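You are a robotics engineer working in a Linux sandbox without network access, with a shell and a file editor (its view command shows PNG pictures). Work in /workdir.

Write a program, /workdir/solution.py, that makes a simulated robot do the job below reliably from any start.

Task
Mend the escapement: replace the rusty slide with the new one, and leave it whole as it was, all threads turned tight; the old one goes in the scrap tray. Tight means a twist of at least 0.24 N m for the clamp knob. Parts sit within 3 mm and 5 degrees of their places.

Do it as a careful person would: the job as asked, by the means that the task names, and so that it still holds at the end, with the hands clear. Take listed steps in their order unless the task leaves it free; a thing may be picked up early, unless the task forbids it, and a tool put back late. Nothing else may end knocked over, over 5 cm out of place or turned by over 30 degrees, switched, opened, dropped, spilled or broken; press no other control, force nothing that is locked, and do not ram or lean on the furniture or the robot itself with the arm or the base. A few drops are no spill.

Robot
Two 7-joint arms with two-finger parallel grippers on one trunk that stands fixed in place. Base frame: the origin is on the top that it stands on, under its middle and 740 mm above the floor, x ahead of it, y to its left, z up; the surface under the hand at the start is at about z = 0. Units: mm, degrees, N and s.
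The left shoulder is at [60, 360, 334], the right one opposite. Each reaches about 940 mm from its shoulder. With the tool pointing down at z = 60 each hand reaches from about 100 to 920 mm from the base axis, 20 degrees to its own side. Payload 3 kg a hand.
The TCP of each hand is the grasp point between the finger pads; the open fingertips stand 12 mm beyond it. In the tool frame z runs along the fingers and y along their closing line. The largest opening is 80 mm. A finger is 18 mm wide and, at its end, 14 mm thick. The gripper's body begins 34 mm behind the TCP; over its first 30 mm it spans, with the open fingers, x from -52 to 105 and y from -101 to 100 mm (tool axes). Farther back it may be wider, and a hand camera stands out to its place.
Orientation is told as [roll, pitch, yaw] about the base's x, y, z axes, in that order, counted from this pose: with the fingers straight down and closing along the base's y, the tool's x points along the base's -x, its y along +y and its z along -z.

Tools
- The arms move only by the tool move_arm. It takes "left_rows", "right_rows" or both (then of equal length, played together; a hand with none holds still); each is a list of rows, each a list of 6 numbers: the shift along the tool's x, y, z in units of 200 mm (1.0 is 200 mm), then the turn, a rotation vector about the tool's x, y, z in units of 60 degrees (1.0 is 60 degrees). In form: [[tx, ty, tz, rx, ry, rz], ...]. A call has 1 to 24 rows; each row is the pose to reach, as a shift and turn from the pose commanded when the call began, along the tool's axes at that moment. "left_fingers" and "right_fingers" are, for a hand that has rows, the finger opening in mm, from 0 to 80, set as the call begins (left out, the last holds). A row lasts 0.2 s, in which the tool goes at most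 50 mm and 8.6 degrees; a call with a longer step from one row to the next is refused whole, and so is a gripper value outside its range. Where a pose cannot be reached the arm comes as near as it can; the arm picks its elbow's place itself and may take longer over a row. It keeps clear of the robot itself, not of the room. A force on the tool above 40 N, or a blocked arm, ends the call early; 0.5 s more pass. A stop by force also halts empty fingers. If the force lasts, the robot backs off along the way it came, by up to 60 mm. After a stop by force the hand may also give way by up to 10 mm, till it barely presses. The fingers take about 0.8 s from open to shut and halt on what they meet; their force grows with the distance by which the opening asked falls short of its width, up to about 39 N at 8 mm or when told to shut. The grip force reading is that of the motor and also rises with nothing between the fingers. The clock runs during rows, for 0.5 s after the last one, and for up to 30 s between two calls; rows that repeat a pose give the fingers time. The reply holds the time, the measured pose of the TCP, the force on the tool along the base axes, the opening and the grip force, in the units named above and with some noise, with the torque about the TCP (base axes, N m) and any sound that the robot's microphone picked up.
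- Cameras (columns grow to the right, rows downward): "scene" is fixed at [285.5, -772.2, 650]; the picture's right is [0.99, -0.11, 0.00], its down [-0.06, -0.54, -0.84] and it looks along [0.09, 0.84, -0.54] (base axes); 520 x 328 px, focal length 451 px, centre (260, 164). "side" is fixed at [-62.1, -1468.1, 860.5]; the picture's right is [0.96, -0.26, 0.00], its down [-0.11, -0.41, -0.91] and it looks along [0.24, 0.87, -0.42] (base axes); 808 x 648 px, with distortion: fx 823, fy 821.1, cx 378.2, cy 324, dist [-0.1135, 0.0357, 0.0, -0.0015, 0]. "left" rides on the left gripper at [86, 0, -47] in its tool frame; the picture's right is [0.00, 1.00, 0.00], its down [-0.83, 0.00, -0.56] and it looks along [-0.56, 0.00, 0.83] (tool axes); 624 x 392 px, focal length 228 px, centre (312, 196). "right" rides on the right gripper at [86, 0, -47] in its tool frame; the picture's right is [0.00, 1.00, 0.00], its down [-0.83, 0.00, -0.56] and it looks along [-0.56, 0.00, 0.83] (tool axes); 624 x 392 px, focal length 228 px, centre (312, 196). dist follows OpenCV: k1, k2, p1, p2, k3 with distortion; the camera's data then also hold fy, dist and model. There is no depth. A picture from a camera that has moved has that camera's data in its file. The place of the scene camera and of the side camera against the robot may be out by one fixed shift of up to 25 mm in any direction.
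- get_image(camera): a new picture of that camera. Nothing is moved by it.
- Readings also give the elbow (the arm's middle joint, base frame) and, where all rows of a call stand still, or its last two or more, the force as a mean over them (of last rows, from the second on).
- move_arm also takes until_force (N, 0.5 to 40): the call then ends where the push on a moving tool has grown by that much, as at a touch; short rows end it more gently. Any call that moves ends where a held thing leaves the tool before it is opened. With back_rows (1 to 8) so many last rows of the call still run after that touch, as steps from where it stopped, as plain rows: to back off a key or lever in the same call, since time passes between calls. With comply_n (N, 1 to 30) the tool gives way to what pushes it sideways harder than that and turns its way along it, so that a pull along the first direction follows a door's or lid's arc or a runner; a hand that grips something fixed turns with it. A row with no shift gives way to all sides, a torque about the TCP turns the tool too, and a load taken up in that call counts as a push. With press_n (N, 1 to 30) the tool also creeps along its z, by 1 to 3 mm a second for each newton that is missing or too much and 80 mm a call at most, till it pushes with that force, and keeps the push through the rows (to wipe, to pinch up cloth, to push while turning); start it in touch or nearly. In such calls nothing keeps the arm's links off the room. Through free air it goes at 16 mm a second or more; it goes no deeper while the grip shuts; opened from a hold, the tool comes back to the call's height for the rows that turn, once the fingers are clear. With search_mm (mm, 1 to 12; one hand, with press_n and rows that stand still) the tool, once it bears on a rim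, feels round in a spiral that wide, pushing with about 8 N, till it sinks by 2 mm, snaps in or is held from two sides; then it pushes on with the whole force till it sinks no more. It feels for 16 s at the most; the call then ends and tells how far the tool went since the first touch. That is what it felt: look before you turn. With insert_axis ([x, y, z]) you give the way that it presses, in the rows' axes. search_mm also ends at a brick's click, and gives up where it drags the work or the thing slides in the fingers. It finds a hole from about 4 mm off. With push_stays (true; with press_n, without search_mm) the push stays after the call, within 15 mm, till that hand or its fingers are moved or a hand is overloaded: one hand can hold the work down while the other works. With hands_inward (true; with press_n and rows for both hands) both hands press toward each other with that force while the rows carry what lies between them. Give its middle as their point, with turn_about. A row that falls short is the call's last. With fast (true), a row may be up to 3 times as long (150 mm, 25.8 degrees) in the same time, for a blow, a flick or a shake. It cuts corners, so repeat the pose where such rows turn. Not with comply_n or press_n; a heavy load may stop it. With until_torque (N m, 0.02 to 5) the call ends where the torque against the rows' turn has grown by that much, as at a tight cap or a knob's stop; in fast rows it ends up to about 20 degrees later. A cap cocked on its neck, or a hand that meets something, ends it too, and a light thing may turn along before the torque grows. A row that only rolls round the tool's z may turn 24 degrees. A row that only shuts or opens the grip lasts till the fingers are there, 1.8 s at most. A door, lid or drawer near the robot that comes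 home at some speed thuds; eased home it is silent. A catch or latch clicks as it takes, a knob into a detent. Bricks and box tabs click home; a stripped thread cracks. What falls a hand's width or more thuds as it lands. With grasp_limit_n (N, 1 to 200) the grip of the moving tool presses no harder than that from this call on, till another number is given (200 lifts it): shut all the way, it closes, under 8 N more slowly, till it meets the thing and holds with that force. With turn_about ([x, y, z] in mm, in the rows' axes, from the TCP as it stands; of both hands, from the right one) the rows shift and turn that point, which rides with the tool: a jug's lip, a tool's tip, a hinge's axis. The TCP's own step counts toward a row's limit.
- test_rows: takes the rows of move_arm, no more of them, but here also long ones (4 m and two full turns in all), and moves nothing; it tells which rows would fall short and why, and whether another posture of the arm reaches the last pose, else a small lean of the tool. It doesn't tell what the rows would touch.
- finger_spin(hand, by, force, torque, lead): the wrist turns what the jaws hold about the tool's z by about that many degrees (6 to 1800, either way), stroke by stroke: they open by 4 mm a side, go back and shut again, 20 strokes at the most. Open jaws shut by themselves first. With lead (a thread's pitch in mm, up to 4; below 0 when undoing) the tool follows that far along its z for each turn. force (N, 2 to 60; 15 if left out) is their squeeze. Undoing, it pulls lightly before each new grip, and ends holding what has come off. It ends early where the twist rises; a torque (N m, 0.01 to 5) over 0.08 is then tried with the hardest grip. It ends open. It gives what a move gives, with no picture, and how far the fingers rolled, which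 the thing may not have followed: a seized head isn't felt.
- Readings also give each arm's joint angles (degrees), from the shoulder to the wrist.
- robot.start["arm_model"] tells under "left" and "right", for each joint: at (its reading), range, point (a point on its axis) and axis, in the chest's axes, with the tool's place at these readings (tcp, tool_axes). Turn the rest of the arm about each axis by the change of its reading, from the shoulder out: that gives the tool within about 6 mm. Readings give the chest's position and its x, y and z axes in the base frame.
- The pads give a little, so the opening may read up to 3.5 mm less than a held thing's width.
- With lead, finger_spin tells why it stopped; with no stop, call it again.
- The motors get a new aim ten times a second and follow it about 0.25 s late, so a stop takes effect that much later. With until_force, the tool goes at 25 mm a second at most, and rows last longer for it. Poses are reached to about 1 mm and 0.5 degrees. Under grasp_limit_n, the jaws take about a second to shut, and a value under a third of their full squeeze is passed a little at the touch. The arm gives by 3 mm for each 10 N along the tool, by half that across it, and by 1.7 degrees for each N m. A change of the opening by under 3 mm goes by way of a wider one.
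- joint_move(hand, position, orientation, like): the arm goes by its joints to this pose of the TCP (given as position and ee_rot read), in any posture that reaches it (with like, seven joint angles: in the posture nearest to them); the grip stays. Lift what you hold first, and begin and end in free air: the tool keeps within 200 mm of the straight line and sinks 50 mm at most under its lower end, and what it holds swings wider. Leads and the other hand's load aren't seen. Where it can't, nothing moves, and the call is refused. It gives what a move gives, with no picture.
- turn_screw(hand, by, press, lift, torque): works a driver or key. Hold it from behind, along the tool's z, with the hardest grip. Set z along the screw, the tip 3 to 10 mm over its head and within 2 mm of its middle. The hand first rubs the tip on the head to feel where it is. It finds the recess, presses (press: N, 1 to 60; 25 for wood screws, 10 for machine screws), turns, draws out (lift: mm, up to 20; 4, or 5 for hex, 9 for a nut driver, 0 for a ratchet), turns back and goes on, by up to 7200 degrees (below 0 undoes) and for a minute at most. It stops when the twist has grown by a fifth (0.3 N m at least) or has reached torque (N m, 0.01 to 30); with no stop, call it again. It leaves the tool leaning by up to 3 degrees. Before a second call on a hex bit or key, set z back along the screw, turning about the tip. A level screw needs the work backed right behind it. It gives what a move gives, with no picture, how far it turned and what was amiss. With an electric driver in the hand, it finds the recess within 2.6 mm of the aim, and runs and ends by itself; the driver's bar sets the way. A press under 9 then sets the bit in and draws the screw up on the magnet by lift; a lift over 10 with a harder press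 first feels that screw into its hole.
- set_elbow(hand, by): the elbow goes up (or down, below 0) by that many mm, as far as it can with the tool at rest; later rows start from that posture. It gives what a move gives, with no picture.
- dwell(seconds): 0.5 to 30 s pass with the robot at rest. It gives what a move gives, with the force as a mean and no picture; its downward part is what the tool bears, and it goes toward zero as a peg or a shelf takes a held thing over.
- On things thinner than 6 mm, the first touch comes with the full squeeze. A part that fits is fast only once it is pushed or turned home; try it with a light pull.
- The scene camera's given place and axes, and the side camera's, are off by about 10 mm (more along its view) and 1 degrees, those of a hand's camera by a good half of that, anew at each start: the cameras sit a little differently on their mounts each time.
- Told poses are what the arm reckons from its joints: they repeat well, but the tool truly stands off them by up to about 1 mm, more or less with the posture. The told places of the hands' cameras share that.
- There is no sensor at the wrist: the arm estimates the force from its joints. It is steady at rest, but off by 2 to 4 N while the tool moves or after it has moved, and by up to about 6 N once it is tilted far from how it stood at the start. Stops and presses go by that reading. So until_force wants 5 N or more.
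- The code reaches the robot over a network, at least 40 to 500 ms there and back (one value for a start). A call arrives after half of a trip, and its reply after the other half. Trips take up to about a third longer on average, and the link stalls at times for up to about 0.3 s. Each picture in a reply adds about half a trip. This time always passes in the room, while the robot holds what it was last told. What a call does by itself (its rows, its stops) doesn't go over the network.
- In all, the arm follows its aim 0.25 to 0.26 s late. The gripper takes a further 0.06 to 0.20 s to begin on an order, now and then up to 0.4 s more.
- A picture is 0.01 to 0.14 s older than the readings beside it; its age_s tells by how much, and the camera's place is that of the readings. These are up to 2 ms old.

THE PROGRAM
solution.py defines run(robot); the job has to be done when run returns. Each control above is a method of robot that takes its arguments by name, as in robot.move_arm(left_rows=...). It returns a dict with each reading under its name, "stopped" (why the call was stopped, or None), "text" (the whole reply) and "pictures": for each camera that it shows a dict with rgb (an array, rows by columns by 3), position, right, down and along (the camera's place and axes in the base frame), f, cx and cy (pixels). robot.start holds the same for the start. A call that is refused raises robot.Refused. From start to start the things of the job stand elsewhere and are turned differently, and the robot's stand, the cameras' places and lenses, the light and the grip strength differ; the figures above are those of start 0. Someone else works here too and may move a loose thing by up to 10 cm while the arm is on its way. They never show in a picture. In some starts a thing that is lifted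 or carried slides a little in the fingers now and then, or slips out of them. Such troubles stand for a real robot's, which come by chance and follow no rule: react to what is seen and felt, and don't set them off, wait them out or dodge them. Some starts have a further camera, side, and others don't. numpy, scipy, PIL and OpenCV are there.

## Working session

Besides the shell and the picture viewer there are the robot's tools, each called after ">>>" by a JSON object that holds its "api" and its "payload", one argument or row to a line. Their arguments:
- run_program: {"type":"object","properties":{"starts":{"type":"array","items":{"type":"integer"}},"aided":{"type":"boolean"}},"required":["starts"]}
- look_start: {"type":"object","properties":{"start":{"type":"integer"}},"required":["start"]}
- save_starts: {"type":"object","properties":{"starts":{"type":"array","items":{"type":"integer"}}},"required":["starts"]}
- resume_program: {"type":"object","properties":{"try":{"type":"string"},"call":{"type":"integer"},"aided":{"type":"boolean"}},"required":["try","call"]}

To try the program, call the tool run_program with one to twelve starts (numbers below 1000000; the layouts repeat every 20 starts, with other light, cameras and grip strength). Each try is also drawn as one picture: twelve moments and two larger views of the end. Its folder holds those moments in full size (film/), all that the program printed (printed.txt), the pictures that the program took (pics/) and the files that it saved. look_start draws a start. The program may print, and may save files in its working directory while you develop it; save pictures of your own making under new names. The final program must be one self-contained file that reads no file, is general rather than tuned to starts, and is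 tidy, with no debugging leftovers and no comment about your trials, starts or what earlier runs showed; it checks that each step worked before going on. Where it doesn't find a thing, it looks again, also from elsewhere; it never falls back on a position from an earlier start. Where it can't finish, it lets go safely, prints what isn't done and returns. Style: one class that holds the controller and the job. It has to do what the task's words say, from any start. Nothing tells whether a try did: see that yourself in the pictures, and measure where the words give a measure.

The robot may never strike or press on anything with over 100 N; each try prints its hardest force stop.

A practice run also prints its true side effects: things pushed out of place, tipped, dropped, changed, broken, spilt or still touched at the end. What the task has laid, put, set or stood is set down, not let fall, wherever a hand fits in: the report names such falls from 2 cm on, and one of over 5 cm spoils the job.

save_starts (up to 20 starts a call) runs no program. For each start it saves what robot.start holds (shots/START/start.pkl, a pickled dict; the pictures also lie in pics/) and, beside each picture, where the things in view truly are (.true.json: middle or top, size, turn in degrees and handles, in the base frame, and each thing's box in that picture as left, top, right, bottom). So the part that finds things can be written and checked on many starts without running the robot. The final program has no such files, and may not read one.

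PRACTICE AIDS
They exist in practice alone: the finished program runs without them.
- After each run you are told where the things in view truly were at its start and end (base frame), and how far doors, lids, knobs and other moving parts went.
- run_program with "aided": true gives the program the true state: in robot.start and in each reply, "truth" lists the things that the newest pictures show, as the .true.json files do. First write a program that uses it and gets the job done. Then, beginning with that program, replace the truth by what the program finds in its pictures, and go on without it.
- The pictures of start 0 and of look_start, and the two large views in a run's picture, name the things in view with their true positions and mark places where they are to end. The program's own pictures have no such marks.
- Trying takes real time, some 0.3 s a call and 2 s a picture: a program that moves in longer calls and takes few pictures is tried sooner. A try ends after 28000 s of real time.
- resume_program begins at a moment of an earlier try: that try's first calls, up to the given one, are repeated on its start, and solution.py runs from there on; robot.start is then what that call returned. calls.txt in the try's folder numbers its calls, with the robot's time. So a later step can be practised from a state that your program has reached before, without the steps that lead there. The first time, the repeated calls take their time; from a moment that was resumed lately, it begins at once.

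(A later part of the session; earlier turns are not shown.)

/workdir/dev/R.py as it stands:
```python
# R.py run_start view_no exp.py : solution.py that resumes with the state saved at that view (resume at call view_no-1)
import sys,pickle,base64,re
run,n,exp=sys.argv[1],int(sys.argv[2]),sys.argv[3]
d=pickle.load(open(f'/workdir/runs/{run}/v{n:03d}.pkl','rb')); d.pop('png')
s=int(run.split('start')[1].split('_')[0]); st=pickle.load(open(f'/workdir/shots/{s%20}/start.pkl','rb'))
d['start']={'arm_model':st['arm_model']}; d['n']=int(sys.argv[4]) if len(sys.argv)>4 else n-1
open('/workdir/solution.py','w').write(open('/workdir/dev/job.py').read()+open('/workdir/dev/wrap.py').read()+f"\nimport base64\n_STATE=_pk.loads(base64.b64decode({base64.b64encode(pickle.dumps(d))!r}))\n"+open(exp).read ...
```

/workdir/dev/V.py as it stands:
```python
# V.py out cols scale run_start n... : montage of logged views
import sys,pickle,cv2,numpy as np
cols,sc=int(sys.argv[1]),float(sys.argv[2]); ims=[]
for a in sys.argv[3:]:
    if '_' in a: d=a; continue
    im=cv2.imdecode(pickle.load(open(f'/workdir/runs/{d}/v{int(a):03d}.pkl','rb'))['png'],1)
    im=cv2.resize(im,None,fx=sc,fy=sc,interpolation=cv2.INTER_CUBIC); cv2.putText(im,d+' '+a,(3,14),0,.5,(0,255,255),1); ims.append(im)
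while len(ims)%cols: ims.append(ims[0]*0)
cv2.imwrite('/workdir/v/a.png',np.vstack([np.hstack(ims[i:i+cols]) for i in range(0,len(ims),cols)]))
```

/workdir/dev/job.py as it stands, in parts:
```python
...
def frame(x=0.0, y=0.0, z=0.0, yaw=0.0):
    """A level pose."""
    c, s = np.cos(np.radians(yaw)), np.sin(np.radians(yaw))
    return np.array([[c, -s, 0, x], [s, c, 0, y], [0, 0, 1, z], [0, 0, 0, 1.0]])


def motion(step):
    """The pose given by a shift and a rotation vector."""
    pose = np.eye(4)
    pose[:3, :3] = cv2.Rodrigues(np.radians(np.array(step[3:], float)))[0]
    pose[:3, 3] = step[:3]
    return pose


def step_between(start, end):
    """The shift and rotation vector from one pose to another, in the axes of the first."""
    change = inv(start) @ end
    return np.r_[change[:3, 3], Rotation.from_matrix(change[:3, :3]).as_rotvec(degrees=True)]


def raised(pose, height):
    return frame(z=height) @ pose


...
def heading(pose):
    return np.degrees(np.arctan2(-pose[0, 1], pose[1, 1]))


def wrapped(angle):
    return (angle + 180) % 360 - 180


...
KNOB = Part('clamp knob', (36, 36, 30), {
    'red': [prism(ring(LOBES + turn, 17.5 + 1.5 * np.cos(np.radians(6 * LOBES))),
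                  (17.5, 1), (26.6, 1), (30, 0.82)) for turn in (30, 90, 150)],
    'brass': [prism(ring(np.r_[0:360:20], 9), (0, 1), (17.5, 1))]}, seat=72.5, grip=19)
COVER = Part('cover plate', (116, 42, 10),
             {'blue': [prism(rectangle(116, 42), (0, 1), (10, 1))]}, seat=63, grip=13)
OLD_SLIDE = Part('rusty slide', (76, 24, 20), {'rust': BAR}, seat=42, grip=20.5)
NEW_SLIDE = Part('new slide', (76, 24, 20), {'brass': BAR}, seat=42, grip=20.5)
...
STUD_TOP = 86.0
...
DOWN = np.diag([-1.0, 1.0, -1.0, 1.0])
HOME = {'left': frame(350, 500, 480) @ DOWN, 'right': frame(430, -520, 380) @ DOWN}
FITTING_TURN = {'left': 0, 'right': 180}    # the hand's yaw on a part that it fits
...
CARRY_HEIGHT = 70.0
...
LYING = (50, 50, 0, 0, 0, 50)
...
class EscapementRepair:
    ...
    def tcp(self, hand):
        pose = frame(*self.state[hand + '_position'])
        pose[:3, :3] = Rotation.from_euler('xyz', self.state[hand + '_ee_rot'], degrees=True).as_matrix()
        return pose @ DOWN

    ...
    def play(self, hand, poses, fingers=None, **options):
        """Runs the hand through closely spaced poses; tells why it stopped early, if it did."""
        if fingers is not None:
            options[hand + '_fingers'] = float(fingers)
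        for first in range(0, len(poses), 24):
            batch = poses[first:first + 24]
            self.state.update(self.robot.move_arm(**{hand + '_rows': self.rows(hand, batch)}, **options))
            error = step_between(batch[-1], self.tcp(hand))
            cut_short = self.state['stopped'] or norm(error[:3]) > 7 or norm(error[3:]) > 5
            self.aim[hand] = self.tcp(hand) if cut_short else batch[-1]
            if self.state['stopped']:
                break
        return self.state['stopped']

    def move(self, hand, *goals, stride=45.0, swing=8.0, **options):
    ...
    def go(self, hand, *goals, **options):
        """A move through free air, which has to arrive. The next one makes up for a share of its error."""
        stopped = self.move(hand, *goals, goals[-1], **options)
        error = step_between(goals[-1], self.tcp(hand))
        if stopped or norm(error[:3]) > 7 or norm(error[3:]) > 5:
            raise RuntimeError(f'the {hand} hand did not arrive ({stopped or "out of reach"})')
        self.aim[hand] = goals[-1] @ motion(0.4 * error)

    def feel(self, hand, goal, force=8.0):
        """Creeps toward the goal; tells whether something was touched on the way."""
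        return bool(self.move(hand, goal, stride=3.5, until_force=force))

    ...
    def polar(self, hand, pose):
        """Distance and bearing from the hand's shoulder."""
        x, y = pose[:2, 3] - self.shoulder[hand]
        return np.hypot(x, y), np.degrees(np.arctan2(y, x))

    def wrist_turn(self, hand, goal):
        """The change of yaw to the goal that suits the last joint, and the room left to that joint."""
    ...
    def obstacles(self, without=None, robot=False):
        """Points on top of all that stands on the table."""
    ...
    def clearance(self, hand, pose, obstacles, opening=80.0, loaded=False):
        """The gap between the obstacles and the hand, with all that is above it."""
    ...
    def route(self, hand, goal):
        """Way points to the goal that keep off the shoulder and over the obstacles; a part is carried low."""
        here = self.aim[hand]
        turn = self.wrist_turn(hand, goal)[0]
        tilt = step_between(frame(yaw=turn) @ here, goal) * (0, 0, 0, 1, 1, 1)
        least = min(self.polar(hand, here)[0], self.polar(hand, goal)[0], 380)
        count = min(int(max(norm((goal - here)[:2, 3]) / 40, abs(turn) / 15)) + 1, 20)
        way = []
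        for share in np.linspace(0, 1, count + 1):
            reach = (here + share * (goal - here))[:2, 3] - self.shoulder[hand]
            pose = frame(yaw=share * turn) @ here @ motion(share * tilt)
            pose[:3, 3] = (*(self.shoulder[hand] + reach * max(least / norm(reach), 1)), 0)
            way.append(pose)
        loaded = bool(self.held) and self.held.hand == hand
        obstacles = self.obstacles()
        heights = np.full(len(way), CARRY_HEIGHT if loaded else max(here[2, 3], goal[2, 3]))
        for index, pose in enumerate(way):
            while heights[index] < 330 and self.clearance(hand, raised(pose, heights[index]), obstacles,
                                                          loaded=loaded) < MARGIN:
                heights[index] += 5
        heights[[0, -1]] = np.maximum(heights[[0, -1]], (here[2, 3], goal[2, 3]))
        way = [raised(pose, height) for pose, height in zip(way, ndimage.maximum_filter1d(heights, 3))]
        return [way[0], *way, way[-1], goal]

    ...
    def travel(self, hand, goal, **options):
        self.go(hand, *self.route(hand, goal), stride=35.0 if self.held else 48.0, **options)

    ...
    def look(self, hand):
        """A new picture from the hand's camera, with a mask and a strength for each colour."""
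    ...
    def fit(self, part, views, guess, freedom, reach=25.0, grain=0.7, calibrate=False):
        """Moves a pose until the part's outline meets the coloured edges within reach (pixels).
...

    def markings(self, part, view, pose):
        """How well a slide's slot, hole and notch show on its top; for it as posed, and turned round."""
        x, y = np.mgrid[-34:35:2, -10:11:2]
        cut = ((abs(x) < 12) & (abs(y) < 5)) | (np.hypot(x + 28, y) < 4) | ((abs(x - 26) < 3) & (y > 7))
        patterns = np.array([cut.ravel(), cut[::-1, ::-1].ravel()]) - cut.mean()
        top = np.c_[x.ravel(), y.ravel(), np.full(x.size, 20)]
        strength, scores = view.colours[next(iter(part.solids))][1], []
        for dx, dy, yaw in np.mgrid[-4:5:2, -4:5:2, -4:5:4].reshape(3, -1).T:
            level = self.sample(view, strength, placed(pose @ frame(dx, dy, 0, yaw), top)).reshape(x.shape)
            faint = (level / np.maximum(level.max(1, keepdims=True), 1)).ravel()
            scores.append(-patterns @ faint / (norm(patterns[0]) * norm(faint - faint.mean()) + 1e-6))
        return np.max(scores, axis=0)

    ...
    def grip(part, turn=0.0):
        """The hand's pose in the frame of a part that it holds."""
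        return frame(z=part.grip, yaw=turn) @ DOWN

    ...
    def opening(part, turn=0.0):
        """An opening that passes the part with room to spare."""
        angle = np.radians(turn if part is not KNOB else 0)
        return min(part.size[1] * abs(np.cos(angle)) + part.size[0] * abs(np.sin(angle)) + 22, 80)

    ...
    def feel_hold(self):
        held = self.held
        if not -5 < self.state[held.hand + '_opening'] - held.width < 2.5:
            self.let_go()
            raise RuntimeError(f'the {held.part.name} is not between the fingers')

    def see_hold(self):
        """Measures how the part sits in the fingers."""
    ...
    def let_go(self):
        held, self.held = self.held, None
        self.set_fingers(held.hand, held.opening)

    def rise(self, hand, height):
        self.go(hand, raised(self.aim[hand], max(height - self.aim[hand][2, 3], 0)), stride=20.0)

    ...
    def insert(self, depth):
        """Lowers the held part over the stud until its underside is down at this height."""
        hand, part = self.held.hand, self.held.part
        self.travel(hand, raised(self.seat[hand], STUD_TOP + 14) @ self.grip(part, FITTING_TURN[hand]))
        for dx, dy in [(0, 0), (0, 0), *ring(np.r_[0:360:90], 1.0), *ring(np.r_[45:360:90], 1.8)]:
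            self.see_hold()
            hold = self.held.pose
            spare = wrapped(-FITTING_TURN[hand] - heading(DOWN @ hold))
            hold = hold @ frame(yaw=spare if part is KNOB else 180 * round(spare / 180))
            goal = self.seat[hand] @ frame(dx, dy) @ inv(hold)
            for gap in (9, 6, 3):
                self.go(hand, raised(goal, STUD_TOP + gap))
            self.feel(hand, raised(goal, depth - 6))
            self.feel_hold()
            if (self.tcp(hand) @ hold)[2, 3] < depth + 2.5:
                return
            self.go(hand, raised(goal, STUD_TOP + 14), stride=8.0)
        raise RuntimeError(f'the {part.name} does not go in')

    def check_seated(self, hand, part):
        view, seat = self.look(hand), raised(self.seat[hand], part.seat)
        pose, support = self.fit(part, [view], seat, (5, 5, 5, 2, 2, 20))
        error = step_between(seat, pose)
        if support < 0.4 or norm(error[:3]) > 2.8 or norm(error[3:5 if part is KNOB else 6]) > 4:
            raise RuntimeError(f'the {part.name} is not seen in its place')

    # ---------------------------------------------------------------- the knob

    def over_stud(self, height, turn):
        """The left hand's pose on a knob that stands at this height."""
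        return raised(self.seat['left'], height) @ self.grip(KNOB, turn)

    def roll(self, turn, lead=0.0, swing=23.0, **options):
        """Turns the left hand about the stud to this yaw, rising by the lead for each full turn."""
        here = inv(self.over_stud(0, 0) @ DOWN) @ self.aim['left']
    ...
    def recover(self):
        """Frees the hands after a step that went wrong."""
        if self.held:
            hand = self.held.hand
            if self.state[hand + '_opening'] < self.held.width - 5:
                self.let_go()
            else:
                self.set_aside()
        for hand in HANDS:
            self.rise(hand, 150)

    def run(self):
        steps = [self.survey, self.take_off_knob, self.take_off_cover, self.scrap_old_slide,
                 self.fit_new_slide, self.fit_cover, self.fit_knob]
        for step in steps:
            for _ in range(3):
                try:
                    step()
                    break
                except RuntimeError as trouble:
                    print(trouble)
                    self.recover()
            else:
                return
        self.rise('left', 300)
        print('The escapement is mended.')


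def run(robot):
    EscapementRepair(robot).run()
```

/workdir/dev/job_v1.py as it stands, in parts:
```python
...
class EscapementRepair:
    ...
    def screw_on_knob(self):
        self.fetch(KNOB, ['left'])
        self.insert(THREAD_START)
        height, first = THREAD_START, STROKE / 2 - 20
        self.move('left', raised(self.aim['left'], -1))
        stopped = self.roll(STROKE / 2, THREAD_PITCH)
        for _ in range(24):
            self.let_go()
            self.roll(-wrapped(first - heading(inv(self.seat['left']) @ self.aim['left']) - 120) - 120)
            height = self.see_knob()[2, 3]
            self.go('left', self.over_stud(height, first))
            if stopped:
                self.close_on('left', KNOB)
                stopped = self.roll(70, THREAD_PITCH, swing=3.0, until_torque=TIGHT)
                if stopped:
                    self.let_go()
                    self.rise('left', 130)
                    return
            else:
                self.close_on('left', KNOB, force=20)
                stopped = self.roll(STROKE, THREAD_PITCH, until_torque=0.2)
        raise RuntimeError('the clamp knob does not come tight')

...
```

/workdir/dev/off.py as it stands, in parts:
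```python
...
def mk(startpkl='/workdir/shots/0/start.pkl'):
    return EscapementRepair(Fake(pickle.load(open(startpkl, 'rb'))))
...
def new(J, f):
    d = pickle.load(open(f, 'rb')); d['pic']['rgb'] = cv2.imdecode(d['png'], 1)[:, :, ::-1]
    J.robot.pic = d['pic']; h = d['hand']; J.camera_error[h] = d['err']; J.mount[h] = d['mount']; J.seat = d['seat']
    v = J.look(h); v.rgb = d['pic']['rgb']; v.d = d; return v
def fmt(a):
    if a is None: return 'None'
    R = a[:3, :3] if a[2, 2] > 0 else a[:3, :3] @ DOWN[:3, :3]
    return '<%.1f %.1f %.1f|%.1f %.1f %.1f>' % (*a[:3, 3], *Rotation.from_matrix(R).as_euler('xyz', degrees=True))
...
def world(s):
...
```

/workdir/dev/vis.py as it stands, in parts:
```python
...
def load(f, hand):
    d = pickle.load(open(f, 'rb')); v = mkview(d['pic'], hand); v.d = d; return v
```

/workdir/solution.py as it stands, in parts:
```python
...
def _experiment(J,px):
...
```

```bash
cd /workdir/dev
python3 - <<'E'
s=open('job.py').read()
def rep(a,b,n=1):
    global s
    assert s.count(a)>=1,a
    s=s.replace(a,b)
def between(a,b,new):
    global s
    i=s.index(a); j=s.index(b,i); s=s[:i]+new+s[j:]
rep("""            cut_short = self.state['stopped'] or norm(error[:3]) > 7 or norm(error[3:]) > 5
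            self.aim[hand] = self.tcp(hand) if cut_short else batch[-1]
            if self.state['stopped']:
                break
        return self.state['stopped']
""","""            if self.state['stopped'] or norm(error[:3]) > 9 or norm(error[3:]) > 5:
                self.aim[hand] = self.tcp(hand)
                return self.state['stopped'] or 'out of reach'
            self.aim[hand] = batch[-1]
        return None
""")
rep("""        error = step_between(goals[-1], self.tcp(hand))
        if stopped or norm(error[:3]) > 7 or norm(error[3:]) > 5:
            raise RuntimeError(f'the {hand} hand did not arrive ({stopped or "out of reach"})')
        self.aim[hand] = goals[-1] @ motion(0.4 * error)
""","""        if stopped:
            raise RuntimeError(f'the {hand} hand did not arrive ({stopped})')
        self.aim[hand] = goals[-1] @ motion(0.4 * step_between(goals[-1], self.tcp(hand)))
""")
rep("""        heights = np.full(len(way), CARRY_HEIGHT if loaded else max(here[2, 3], goal[2, 3]))
""","""        climb = 2 * np.linspace(0, norm((goal - here)[:2, 3]), len(way))
        heights = np.minimum(here[2, 3] + climb, goal[2, 3] + climb[::-1])
        heights = np.clip(heights, CARRY_HEIGHT, CARRY_HEIGHT if loaded else max(here[2, 3], goal[2, 3], 100))
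""")
between("        for dx, dy in [(0, 0), (0, 0)","    # ---------------------------------------------------------------- the knob",'''        for _ in range(3):
            self.see_hold()
            spare = wrapped(-FITTING_TURN[hand] - heading(DOWN @ self.held.pose))
            hold = self.held.pose @ frame(yaw=spare if part is KNOB else 180 * round(spare / 180))
            goal = self.seat[hand] @ inv(hold)
            for gap in (7, 3):
                self.go(hand, raised(goal, STUD_TOP + gap))
            self.feel(hand, raised(goal, depth - 6))
            for searches_left in (3, 2, 1, 0):
                self.feel_hold()
                if (self.tcp(hand) @ hold)[2, 3] < depth + 2.5:
                    return
                if searches_left:
                    self.play(hand, [self.aim[hand]] * 2, press_n=10, search_mm=4)
                    self.aim[hand] = self.tcp(hand)
            self.rise(hand, raised(goal, STUD_TOP + 14)[2, 3])
        raise RuntimeError(f'the {part.name} does not go in')

    def is_seated(self, hand, part):
        view, seat = self.look(hand), raised(self.seat[hand], part.seat)
        if part in (OLD_SLIDE, NEW_SLIDE):
            return self.markings(part, view, seat, 2)[0] > 0.45
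        pose, support = self.fit(part, [view], seat, (5, 5, 5, 2, 2, 20))
        error = step_between(seat, pose)
        return support > 0.4 and norm(error[:3]) < 2.8 and norm(error[3:5 if part is KNOB else 6]) < 4

    def check_seated(self, hand, part):
        if not self.is_seated(hand, part):
            raise RuntimeError(f'the {part.name} is not seen in its place')

''')
rep("def markings(self, part, view, pose):","def markings(self, part, view, pose, play=4):")
rep("np.mgrid[-4:5:2, -4:5:2, -4:5:4].reshape(3, -1).T","play * np.mgrid[-1:1:5j, -1:1:5j, -1:1:3j].reshape(3, -1).T")
rep("""            if self.state[hand + '_opening'] < self.held.width - 5:
                self.let_go()
""","""            if self.state[hand + '_opening'] < self.held.width - 5:
                part = self.held.part
                self.let_go()
                self.travel(hand, self.seat[hand] @ frame(z=130, yaw=FITTING_TURN[hand]) @ DOWN)
                if self.is_seated(hand, part):
                    self.fitted.add(part)
""")
open('job.py','w').write(s)
E
cat > t6.py <<'E'
from off import *
J=mk()
v=new(J,'../runs/015_start9/v196.pkl'); S=J.seat['left']
for z in (42,46,54,63): print(z,J.markings(NEW_SLIDE,v,raised(S,z),2))
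v=new(J,'../runs/015_start9/v027.pkl'); print(fmt(v.told),fmt(J.seat.get('left')))
v2=new(J,'../runs/015_start9/v196.pkl')
import glob
for f in sorted(glob.glob('../runs/015_start9/v0[23]*.pkl')):
    d=pickle.load(open(f,'rb'))
    if d['hand']!='left': continue
    v=new(J,f); J.camera_error['left']=v2.d['err']; p,q=J.fit(COVER,[v],raised(S,63),LYING); print(f[-7:],fmt(v.told@inv(v.d['mount'])),fmt(inv(S)@p),round(q,2))
E
python3 t6.py;  cat job.py wrap.py > ../solution.py
```

```text
42 [0.71 0.54]
46 [0.73 0.54]
54 [0.58 0.51]
63 [0.23 0.21]
<289.9 115.8 172.9|34.2 -0.0 179.9> None
020.pkl <290.1 30.2 189.7|-0.0 -0.0 -0.0> <0.0 0.0 63.0|0.0 0.0 0.1> 0.82
022.pkl <290.4 29.9 124.7|-0.0 -0.0 -0.0> <-0.1 -0.0 63.0|0.0 0.0 0.1> 0.83
025.pkl <289.7 30.9 125.4|-0.2 -0.1 -174.8> <-0.2 0.0 63.0|0.0 0.0 -0.1> 0.79
027.pkl <289.5 29.7 125.3|-0.1 -0.1 -90.0> <0.2 0.0 63.0|0.0 0.0 0.0> 0.81
029.pkl <289.4 29.6 122.1|-0.1 -0.1 -89.5> <0.2 0.2 63.0|0.0 0.0 0.4> 0.77
032.pkl <289.1 30.6 92.6|-0.2 0.0 150.4> <0.2 -0.2 63.0|0.0 0.0 0.1> 0.75
038.pkl <289.4 30.3 93.1|-0.1 0.0 150.5> <0.2 -0.1 63.0|0.0 0.0 0.1> 0.75
```

>>> {"api": "run_program", "payload": {
  "starts": [1,2,3,4,5,6,7,8],
  "aided": true
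}}

```text
start 1: the program ran to its end; ended at 575 s after 321 calls; force stops 0; side effects: none; picture: runs/017_start1/film.png
truly, at the start (base frame, mm): new slide middle [279.0, -323.0, 10.0], turned 171.0 degrees; cover plate middle [290.0, -120.0, 68.0], turned -90.0 degrees; clamp knob middle [290.0, -120.0, 87.0], turned -90.0 degrees; rusty slide middle [290.0, -120.0, 52.0], turned -90.0 degrees; scrap tray top [260.0, 160.0, 4.0], turned -90.0 degrees; leaflet middle [542.0, 139.0, 133.0], turned -100.0 degrees
truly, at the end (base frame, mm): cover plate middle [291.0, -120.0, 68.0], turned -90.0 degrees; clamp knob middle [290.0, -120.0, 87.0], turned -172.0 degrees; rusty slide middle [262.0, 175.0, 14.0], turned -90.0 degrees; scrap tray top [260.0, 160.0, 4.0], turned -90.0 degrees; scrap tray middle [260.0, 160.0, 15.0], turned -90.0 degrees; leaflet middle [542.0, 139.0, 133.0], turned -100.0 degrees
The escapement is mended.
t 574.6 calls 321

start 2: the program ran to its end; ended at 490 s after 305 calls; force stops 0; side effects: none; picture: runs/017_start2/film.png
truly, at the start (base frame, mm): new slide middle [475.0, -187.0, 10.0], turned 31.0 degrees; cover plate middle [340.0, -70.0, 68.0], turned -90.0 degrees; clamp knob middle [340.0, -70.0, 87.0], turned -90.0 degrees; scrap tray top [310.0, 210.0, 4.0], turned -90.0 degrees; leaflet middle [528.0, 249.0, 133.0], turned -90.0 degrees; scrap tray middle [310.0, 210.0, 15.0], turned -90.0 degrees
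truly, at the end (base frame, mm): new slide middle [340.0, -69.0, 52.0], turned -90.0 degrees; cover plate middle [340.0, -69.0, 68.0], turned -90.0 degrees; clamp knob middle [340.0, -70.0, 87.0], turned 1.0 degrees; rusty slide middle [315.0, 223.0, 14.0], turned -90.0 degrees; scrap tray top [310.0, 210.0, 4.0], turned -90.0 degrees; scrap tray middle [310.0, 210.0, 15.0], turned -90.0 degrees; leaflet middle [528.0, 249.0, 133.0], turned -90.0 degrees
The escapement is mended.
t 489.7 calls 305

start 3: the program ran to its end; ended at 487 s after 318 calls; force stops 0; side effects: none; picture: runs/017_start3/film.png
truly, at the start (base frame, mm): new slide middle [229.0, -144.0, 10.0], turned -158.0 degrees; cover plate middle [340.0, -20.0, 68.0], turned -90.0 degrees; clamp knob middle [340.0, -20.0, 87.0], turned -90.0 degrees; rusty slide middle [340.0, -20.0, 52.0], turned -90.0 degrees; scrap tray top [310.0, 260.0, 4.0], turned -90.0 degrees; leaflet middle [563.0, 333.0, 133.0], turned -87.0 degrees; scrap tray middle [310.0, 260.0, 15.0], turned -90.0 degrees
truly, at the end (base frame, mm): new slide middle [340.0, -20.0, 52.0], turned -90.0 degrees; cover plate middle [341.0, -20.0, 68.0], turned -90.0 degrees; clamp knob middle [340.0, -20.0, 87.0], turned 3.0 degrees; rusty slide middle [314.0, 275.0, 14.0], turned -90.0 degrees; scrap tray top [310.0, 260.0, 4.0], turned -90.0 degrees; scrap tray middle [310.0, 260.0, 15.0], turned -90.0 degrees
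The escapement is mended.
t 486.9 calls 318

start 4: the program ran to its end; ended at 510 s after 323 calls; force stops 0; side effects: none; picture: runs/017_start4/film.png
truly, at the start (base frame, mm): new slide middle [264.0, -176.0, 10.0], turned 158.0 degrees; cover plate middle [240.0, -20.0, 68.0], turned -90.0 degrees; clamp knob middle [240.0, -20.0, 87.0], turned -90.0 degrees; rusty slide middle [240.0, -20.0, 52.0], turned -90.0 degrees; scrap tray top [210.0, 260.0, 4.0], turned -90.0 degrees; leaflet middle [453.0, 176.0, 133.0], turned -98.0 degrees
truly, at the end (base frame, mm): cover plate middle [240.0, -19.0, 68.0], turned -90.0 degrees; clamp knob middle [240.0, -20.0, 87.0], turned 7.0 degrees; rusty slide middle [215.0, 273.0, 14.0], turned -30.0 degrees; scrap tray top [210.0, 260.0, 4.0], turned -90.0 degrees; leaflet middle [453.0, 176.0, 133.0], turned -98.0 degrees; scrap tray middle [210.0, 260.0, 15.0], turned -90.0 degrees
the right hand did not arrive (stopped in row 7 (right hand): the held thing left the tool; the commanded pose is now the measured one)
The escapement is mended.
t 510.4 calls 323

start 5: the program ran to its end; ended at 270 s after 162 calls; force stops 0; side effects: none; picture: runs/017_start5/film.png
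truly, at the start (base frame, mm): new slide middle [299.0, -251.0, 10.0], turned -170.0 degrees; cover plate middle [340.0, -120.0, 68.0], turned -90.0 degrees; clamp knob middle [340.0, -120.0, 87.0], turned -90.0 degrees; rusty slide middle [340.0, -120.0, 52.0], turned -90.0 degrees; scrap tray top [310.0, 160.0, 4.0], turned -90.0 degrees; leaflet middle [575.0, 288.0, 133.0], turned -84.0 degrees; scrap tray middle [310.0, 160.0, 15.0], turned -90.0 degrees
truly, at the end (base frame, mm): new slide middle [299.0, -251.0, 10.0], turned -170.0 degrees; cover plate middle [466.0, -270.0, 5.0], turned -90.0 degrees; clamp knob middle [541.0, -120.0, 15.0], turned 76.0 degrees; rusty slide middle [311.0, 174.0, 14.0], turned -90.0 degrees; scrap tray top [310.0, 160.0, 4.0], turned -90.0 degrees; scrap tray middle [310.0, 160.0, 15.0], turned -90.0 degrees; leaflet middle [575.0, 288.0, 133.0], turned -84.0 degrees
no hand can get at the new slide
no hand can get at the new slide
no hand can get at the new slide
t 270.1 calls 162

start 6: the program ran to its end; ended at 520 s after 337 calls; force stops 1, the hardest at 40 N; side effects: none; picture: runs/017_start6/film.png
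truly, at the start (base frame, mm): new slide middle [456.0, -118.0, 10.0], turned -114.0 degrees; cover plate middle [290.0, -70.0, 68.0], turned -90.0 degrees; clamp knob middle [290.0, -70.0, 87.0], turned -90.0 degrees; scrap tray top [260.0, 210.0, 4.0], turned -90.0 degrees; leaflet middle [536.0, 185.0, 133.0], turned -84.0 degrees; scrap tray middle [260.0, 210.0, 15.0], turned -90.0 degrees
truly, at the end (base frame, mm): new slide middle [290.0, -70.0, 52.0], turned -90.0 degrees; cover plate middle [291.0, -70.0, 68.0], turned 90.0 degrees; clamp knob middle [290.0, -70.0, 87.0], turned -112.0 degrees; rusty slide middle [263.0, 226.0, 14.0], turned -90.0 degrees; scrap tray top [260.0, 210.0, 4.0], turned -90.0 degrees; scrap tray middle [260.0, 210.0, 15.0], turned -90.0 degrees; leaflet middle [536.0, 185.0, 133.0], turned -84.0 degrees
the right hand did not arrive (stopped in row 13 (right hand): the held thing left the tool; the commanded pose is now the measured one)
the right hand did not arrive (stopped in row 8 (right hand): the held thing left the tool; the commanded pose is now the measured one)
The escapement is mended.
t 520.2 calls 337

start 7: the program ran to its end; ended at 280 s after 162 calls; force stops 0; side effects: none; picture: runs/017_start7/film.png
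truly, at the start (base frame, mm): new slide middle [266.0, -273.0, 10.0], turned -148.0 degrees; cover plate middle [290.0, -120.0, 68.0], turned -90.0 degrees; clamp knob middle [290.0, -120.0, 87.0], turned -90.0 degrees; rusty slide middle [290.0, -120.0, 52.0], turned -90.0 degrees; scrap tray top [260.0, 160.0, 4.0], turned -90.0 degrees; leaflet middle [561.0, 135.0, 133.0], turned -102.0 degrees; scrap tray middle [260.0, 160.0, 15.0], turned -90.0 degrees
truly, at the end (base frame, mm): new slide middle [266.0, -273.0, 10.0], turned -148.0 degrees; cover plate middle [390.0, -395.0, 5.0], turned -89.0 degrees; clamp knob middle [439.0, -270.0, 15.0], turned 74.0 degrees; rusty slide middle [260.0, 175.0, 14.0], turned -90.0 degrees; scrap tray top [260.0, 160.0, 4.0], turned -90.0 degrees; scrap tray middle [260.0, 160.0, 15.0], turned -90.0 degrees; leaflet middle [561.0, 135.0, 133.0], turned -102.0 degrees
no hand can get at the new slide
no hand can get at the new slide
no hand can get at the new slide
t 279.5 calls 162

start 8: the program ran to its end; ended at 213 s after 139 calls; force stops 1, the hardest at 40 N; side effects: esc knob is still touched; picture: runs/017_start8/film.png
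truly, at the start (base frame, mm): new slide middle [433.0, -275.0, 10.0], turned 39.0 degrees; cover plate middle [340.0, -120.0, 68.0], turned -90.0 degrees; clamp knob middle [340.0, -120.0, 87.0], turned -90.0 degrees; scrap tray top [310.0, 160.0, 4.0], turned -90.0 degrees; leaflet middle [591.0, 163.0, 133.0], turned -94.0 degrees; scrap tray middle [310.0, 160.0, 15.0], turned -90.0 degrees
truly, at the end (base frame, mm): new slide middle [433.0, -275.0, 10.0], turned 39.0 degrees; cover plate middle [340.0, -120.0, 68.0], turned -90.0 degrees; clamp knob middle [340.0, -120.0, 95.0], turned 93.0 degrees; scrap tray top [310.0, 160.0, 4.0], turned -90.0 degrees; scrap tray middle [310.0, 160.0, 15.0], turned -90.0 degrees; leaflet middle [591.0, 163.0, 133.0], turned -94.0 degrees
the left hand did not arrive (stopped in row 7 (left hand): the held thing left the tool; the commanded pose is now the measured one)
the cover plate does not come off
n.py", line 188, in go
    raise RuntimeError(f'the {hand} hand did not arrive ({stopped})')
RuntimeError: the right hand did not arrive (stopped in row 2 (right hand): the force on the tool passed its limit at 40 N (the readings are from after the stop); the commanded pose is now the measured one)

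t 213.2 calls 139
```

```bash
cd /workdir; for s in 1 2 3 4 5 6 7 8; do echo -n "$s: "; grep -h 'hold <' runs/017_start$s/log.txt | tr -s ' ' | sed 's/< hold//' | tr '\n' ' '; echo; done; for s in 4 6 8; do echo == $s; grep -n -B4 -A0 -e 'left the tool; the commanded pose now\|STOP.*left the tool\|STOP.*passed its' runs/017_start$s/log.txt | grep -v -e ' fit ' -e truth -e carry_over -e test| sed "s/ j \[[^]]*\]//; s/  */ /g; s/'grasp_limit_n'/gl/; s/the commanded.*//" | cut -c1-190; done
```

```text
1:  210  <2.4 0.1 -20.2|-0.0 -2.3 -0.8>  245  <0.0 -0.1 -12.0|-0.4 0.9 180.0>  268  <0.5 -0.2 -20.0|0.1 -0.1 179.8>  308  <0.8 0.0 -20.2|0.1 -0.5 0.1>  346  <-0.4 -0.1 -11.3|0.1 0.5 179.9>  388  <2.7 0.3 -19.6|-0.1 -2.2 0.4> 
2:  186  <1.8 0.1 -19.1|-0.3 -1.1 0.1>  218  <0.6 -0.1 -12.9|-0.1 0.7 180.0>  239  <0.5 0.0 -20.3|-0.1 -0.4 -179.9>  272  <-0.3 0.2 -19.7|0.3 -0.5 -0.1>  311  <0.0 -0.1 -11.7|-0.0 0.3 179.8>  358  <1.7 0.2 -18.5|0.0 -1.6 0.1> 
3:  178  <0.1 -0.5 -19.2|0.1 -1.3 0.1>  206  <-0.0 -0.1 -12.2|-0.1 0.4 -179.9>  226  <0.5 -0.1 -19.8|-0.2 0.3 179.9>  257  <0.2 -0.6 -20.3|-0.3 0.4 -179.9>  280  <-0.7 -0.5 -20.7|0.2 -0.8 -0.2>  310  <-0.1 -0.2 -12.6|-0.1 -0.0 179.6>  340  <2.3 -0.5 -19.2|0.4 -3.8 -1.2> 
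4:  186  <2.2 -0.2 -19.8|-0.2 -1.4 -1.2>  218  <-0.4 0.5 -12.1|-0.0 0.1 179.5>  239  <1.9 0.7 -20.5|0.4 1.0 -179.9>  279  <1.1 -0.0 -20.5|0.1 -0.3 -0.1>  337  <-0.9 0.6 -12.8|-0.2 0.5 -0.3>  371  <2.5 0.1 -19.2|-0.2 -3.9 0.2> 
5:  202  <0.2 -0.3 -18.9|-0.1 -0.5 -0.3>  234  <0.0 0.2 -12.1|0.1 0.7 179.9>  256  <1.6 0.2 -20.0|0.0 0.1 -179.8> 
6:  183  <0.2 0.1 -19.0|-0.4 -1.4 1.8>  215  <0.7 -0.2 -12.2|-0.0 0.9 -179.7>  236  <0.6 -0.4 -19.2|0.1 0.3 179.9>  256  <-0.9 -0.3 -20.2|-0.0 -0.4 -180.0>  344  <-1.0 -0.3 -11.9|0.0 0.9 -179.8>  383  <-0.6 0.2 -18.4|0.2 -0.9 1.1> 
7:  206  <0.8 -0.0 -18.7|-0.3 -0.2 -0.5>  241  <0.5 -0.6 -13.3|0.4 0.0 179.7>  265  <1.2 -0.5 -19.4|0.0 -0.2 179.7> 
8: 
== 4
496- 308 #191 R 3 [365.0, -143.8, 32.7] [0.0, -0.1, 90.3] F [1.0, -2.0, -3.5] Tz -0.12 op 41.8 42.0 
497- 308 < pick_up [right,180]
498- 308 > insert 63 
499- 308 > travel right <239.2 -20.4 113.0|0.0 0.0 89.9 v> 
500: 310 #192 R 17 [349.0, -125.9, 131.6] [-0.4, -0.2, 90.4] F [2.7, -2.1, -1.2] Tz 0.04 op 0.0 32.7 STOP stopped in row 7 (right hand): the held thing left the tool; 
== 6
467- 273 < still_there True
468- 274 #177 R 2 [515.2, -270.5, 26.8] [0.0, 0.0, 89.8] F [1.0, 1.1, 3.0] Tz 0.0 op 63.8 0.0 
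469- 274 > feel right <515.8 -270.1 13.0|0.0 0.0 89.7 v> {'force': 10}
470: 276 #178 R 4 {'until_force': 10} [516.2, -270.2, 12.9] [0.0, 0.0, 89.8] F [1.9, 0.4, 1.1] Tz -0.05 op 63.8 0.1 STOP stopped in row 4 (right hand): the force on the tool passed its limit
--
493- 287 #188 R 3 [515.6, -270.3, 32.7] [0.0, 0.0, 89.3] F [0.2, 1.7, -1.9] Tz -0.07 op 41.8 37.1 
494- 287 < pick_up [right,180]
495- 287 > insert 63 
496- 287 > travel right <290.8 -70.1 113.0|0.0 0.0 90.0 v> 
497: 290 #189 R 22 [395.0, -163.6, 103.0] [-0.2, 0.1, 89.7] F [0.5, 1.0, 0.2] Tz 0.02 op 0.0 28.5 STOP stopped in row 13 (right hand): the held thing left the tool; 
--
543- 312 #205 R 3 [458.4, -217.0, 33.2] [-0.2, -0.3, 89.4] F [3.3, 0.6, -1.7] Tz 0.07 op 41.8 36.5 
544- 312 < pick_up [right,0]
545- 312 > insert 63 
546- 312 > travel right <290.8 -70.1 113.0|0.0 0.0 90.0 v> 
547: 315 #206 R 18 [408.3, -173.1, 93.0] [-0.3, -0.1, 89.7] F [-0.1, -0.2, 0.4] Tz 0.0 op 0.0 25.4 STOP stopped in row 8 (right hand): the held thing left the tool; 
== 8
309- 178 > set_aside 
312- 178 > travel left <315.0 -345.0 64.0|0.0 0.0 -0.8 v> 
313: 181 #122 L 17 [333.0, -181.5, 121.4] [0.2, 0.2, -21.9] F [-0.5, 0.5, 0.3] Tz 0.0 op 0.0 25.1 STOP stopped in row 7 (left hand): the held thing left the tool; 
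--
356- 211 > set_aside 
359- 211 > travel right <565.0 -170.0 58.0|0.0 0.0 90.2 v> 
360: 213 #139 R 18 [340.3, -121.0, 93.0] [0.0, -0.3, 90.2] F [-3.9, -0.4, 10.0] Tz 0.12 op 34.9 34.4 STOP stopped in row 2 (right hand): the force on the tool passed its limit at 40 N (the r
```

```bash
cd /workdir && for s in 1 2 3 4 6; do echo == $s; grep -e 'until_torque' runs/017_start$s/log.txt | tail -4 | sed "s/ j \[[^]]*\]//; s/  */ /g; s/stopped in//; s/(left hand).*//" | cut -c1-150;  grep -h '< see_knob' runs/017_start$s/log.txt | tail -16 | tr -s ' ' | awk '{printf "%s ", $4}'; echo; grep -c search_mm runs/017_start$s/log.txt; done
```

```text
== 1
 539 #298 L 8 {'until_torque': 0.2} [289.6, -120.2, 92.3] [0.0, -0.1, -160.0] F [-1.7, -1.0, 1.8] Tz 0.26 op 35.5 19.0 STOP  row 7 
 551 #304 L 24 {'until_torque': 0.45} [289.9, -120.6, 92.5] [0.0, -0.1, -110.3] F [-2.5, -2.6, 0.9] Tz -0.02 op 35.2 37.9 
 560 #310 L 8 {'until_torque': 0.2} [289.6, -120.3, 91.4] [-0.1, 0.1, -158.1] F [0.9, 0.1, 1.8] Tz 0.08 op 35.5 18.2 STOP  row 7 
 568 #316 L 24 {'until_torque': 0.45} [290.0, -120.2, 91.8] [-0.1, -0.2, -52.4] F [-0.8, -0.4, 0.7] Tz -0.23 op 35.2 37.9 STOP  row 7 
[80.08,-26.63] [79.57,-37.01] [79.01,24.11] [78.26,23.28] [77.84,-38.06] [77.54,23.15] [77.66,12.16] [76.73,-47.52] [76.04,12.16] [75.71,11.28] [75.06,10.72] [74.36,10.38] [73.68,9.00] [73.35,-10.87] [72.82,-20.41] [72.57,-7.63] 
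1
== 2
 461 #282 L 8 {'until_torque': 0.2} [339.3, -69.3, 92.9] [-0.1, 0.0, 146.0] F [-2.4, -0.2, -0.9] Tz -0.23 op 35.4 17.9 
 469 #288 L 8 {'until_torque': 0.2} [339.6, -69.6, 92.2] [0.0, 0.0, 145.8] F [-1.5, 0.2, -1.5] Tz -0.07 op 35.4 17.7 
 477 #294 L 8 {'until_torque': 0.2} [339.9, -69.4, 91.9] [-0.4, 0.6, -76.5] F [1.3, -0.2, -1.2] Tz -0.06 op 35.1 17.4 STOP  row 4 
 484 #300 L 24 {'until_torque': 0.45} [340.0, -70.1, 91.0] [0.0, -0.2, -61.1] F [-0.2, 2.0, -1.6] Tz -0.28 op 35.1 36.1 STOP  row 3 
[79.33,3.57] [79.89,3.51] [80.54,-0.10] [79.86,-0.90] [79.31,-0.76] [78.62,-1.67] [77.98,-2.41] [77.31,-2.99] [76.28,-2.35] [75.79,-2.89] [75.36,-3.82] [75.01,-4.67] [74.30,-4.15] [73.38,-4.45] [73.02,55.21] [72.74,-25.57] 
2
== 3
 456 #295 L 8 {'until_torque': 0.2} [341.0, -20.5, 92.2] [0.0, 0.1, 135.1] F [2.4, -1.6, 0.1] Tz 0.09 op 35.3 20.7 
 465 #301 L 8 {'until_torque': 0.2} [340.6, -20.2, 91.3] [0.1, 0.1, 134.7] F [0.0, 1.2, 0.7] Tz 0.43 op 35.3 20.7 
 474 #307 L 8 {'until_torque': 0.2} [340.5, -20.1, 91.4] [0.3, 0.0, -103.4] F [0.6, 0.3, -0.1] Tz 0.16 op 35.3 20.5 STOP  row 4 
 482 #313 L 24 {'until_torque': 0.45} [340.3, -20.2, 91.3] [-0.1, 0.2, -59.9] F [-2.4, 2.4, 0.9] Tz -0.45 op 35.0 42.2 STOP  row 7 
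[79.65,5.37] [79.71,-0.49] [79.21,-0.72] [78.79,-1.80] [78.98,-11.02] [78.11,-10.81] [77.38,-10.89] [77.02,48.30] [76.05,47.61] [75.52,46.56] [74.90,45.83] [74.40,46.01] [73.64,45.99] [73.47,-14.52] [72.43,46.00] [72.33,-13.64] 
1
== 4
 482 #300 L 8 {'until_torque': 0.2} [240.1, -20.6, 92.1] [-0.2, 0.2, 148.2] F [-1.3, 3.5, -0.3] Tz 0.07 op 35.4 20.2 
 491 #306 L 8 {'until_torque': 0.2} [239.8, -20.2, 92.4] [0.1, 0.2, 147.9] F [-2.6, 0.2, 2.4] Tz -0.05 op 35.4 20.5 
 499 #312 L 8 {'until_torque': 0.2} [239.9, -20.3, 92.0] [0.2, 0.1, -53.1] F [-2.7, -1.5, -0.7] Tz -0.03 op 34.5 17.2 STOP  row 3 
 505 #318 L 24 {'until_torque': 0.45} [239.8, -20.3, 91.7] [-0.2, 0.0, -53.5] F [-1.1, -0.7, -0.8] Tz -0.35 op 35.0 42.1 STOP  row 6 
[79.43,0.46] [79.95,0.96] [80.04,0.32] [79.50,-0.52] [78.83,-0.89] [78.50,-0.94] [77.48,-0.86] [77.27,-0.95] [76.57,-0.93] [75.90,-1.11] [75.29,-1.28] [74.47,-1.40] [74.12,-1.53] [73.58,-2.13] [72.77,-1.90] [73.06,50.61] 
1
== 6
 490 #314 L 8 {'until_torque': 0.2} [290.5, -70.4, 93.0] [0.0, 0.0, 147.9] F [2.6, -0.7, 0.4] Tz -0.08 op 35.5 18.6 
 499 #320 L 8 {'until_torque': 0.2} [290.1, -70.2, 92.4] [0.0, -0.1, 148.2] F [0.7, 0.1, 1.6] Tz -0.12 op 35.5 17.2 
 507 #326 L 8 {'until_torque': 0.2} [290.1, -70.2, 92.3] [-0.1, 0.1, -48.8] F [-0.8, 1.5, 0.7] Tz 0.12 op 34.5 17.8 STOP  row 3 
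 515 #332 L 24 {'until_torque': 0.45} [290.2, -70.3, 92.2] [0.0, -0.1, -53.2] F [0.6, 1.1, 0.4] Tz -0.11 op 35.0 36.7 STOP  row 7 
[79.82,0.17] [80.22,-0.42] [80.40,-0.86] [80.02,-0.99] [79.28,-0.87] [78.73,-1.19] [77.87,-1.43] [77.39,-1.43] [76.72,-1.64] [76.18,-0.90] [75.54,-1.17] [74.91,-0.75] [74.29,-1.56] [73.75,-1.73] [73.06,-2.04] [73.27,55.10] 
1
```

```bash
cd /workdir/dev && for s in 5 7; do W=250 ./L 017 $s 255 290 | grep -A9 'choose_grip' | head -8; done; cat > t6.py <<'E'
from off import *
for s in (5,7):
    J=world(s); J.fitted=set(); part=NEW_SLIDE; O=J.obstacles(part,robot=True)
    J.aim['left']=HOME['left']; J.state['left_joint angles']=[0]*6+[-22]
    for turn in (0,180,90,270,25,-25,155,205):
        g=J.places[part]@J.grip(part,turn)
        print(s,turn,round(heading(g)),round(J.clearance('left',g,O,J.opening(part,turn)),1),np.round(J.wrist_turn('left',g)),np.round(J.polar('left',g)))
E
python3 t6.py
```

```text
 263 > choose_grip new slide [[left,0],[right,180]] 
 263 !! raised in choose_grip RuntimeError('no hand can get at the new slide')
 263 > recover 
 264 #157 L 2 [349.5,497.9,481.5] [0.1,0,-0.1] F [0.6,-1.2,0.2] Tz -0.06 op 58.0 0.1 j [-36,-43,7,135,5,88,-31] 
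 266 #158 R 4 [310.7,172.4,150.3] [0.1,0,90.4] F [-0.8,0.2,-0.9] Tz -0.06 op 45.6 0.1 j [34,25,32,118,-19,42,-13] 
 266 > fit_new_slide 
 266 > fit_in new slide 
 266 > fetch new slide 
 272 > choose_grip new slide [[left,0],[right,180]] 
 272 !! raised in choose_grip RuntimeError('no hand can get at the new slide')
 272 > recover 
 273 #157 L 2 [348.4,501,479.2] [0,0.2,0.2] F [-0.3,-0.2,-0.9] Tz -0.12 op 58.1 0.1 j [-5,-44,-14,135,-10,88,-15] 
 275 #158 R 4 [260,173.8,150.0] [0.1,-0.2,90.6] F [-1.1,-0.9,1.0] Tz -0.05 op 46.0 0.1 j [36,22,33,122,-19,40,-8] 
 275 > fit_new_slide 
 275 > fit_in new slide 
 275 > fetch new slide 
5 0 -170 0.0 [-170.  111.] [656. -69.]
5 180 10 0.0 [10. 37.] [656. -69.]
5 90 -80 0.0 [-80. 127.] [656. -69.]
5 270 100 5.9 [-260.   21.] [656. -69.]
5 25 -145 0.0 [-145.  136.] [656. -69.]
5 -25 165 0.0 [-195.   86.] [656. -69.]
5 155 -15 0.0 [-15.  62.] [656. -69.]
5 205 35 0.0 [35. 12.] [656. -69.]
7 0 -148 5.9 [-148.  137.] [666. -72.]
7 180 32 0.0 [32. 11.] [666. -72.]
7 90 -58 0.9 [-58. 101.] [666. -72.]
7 270 122 0.0 [-238.   47.] [666. -72.]
7 25 -123 0.0 [-123.  162.] [666. -72.]
7 -25 -173 0.0 [-173.  112.] [666. -72.]
7 155 7 0.0 [ 7. 36.] [666. -72.]
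7 205 57 23.8 [ 57. -14.] [666. -72.]
```

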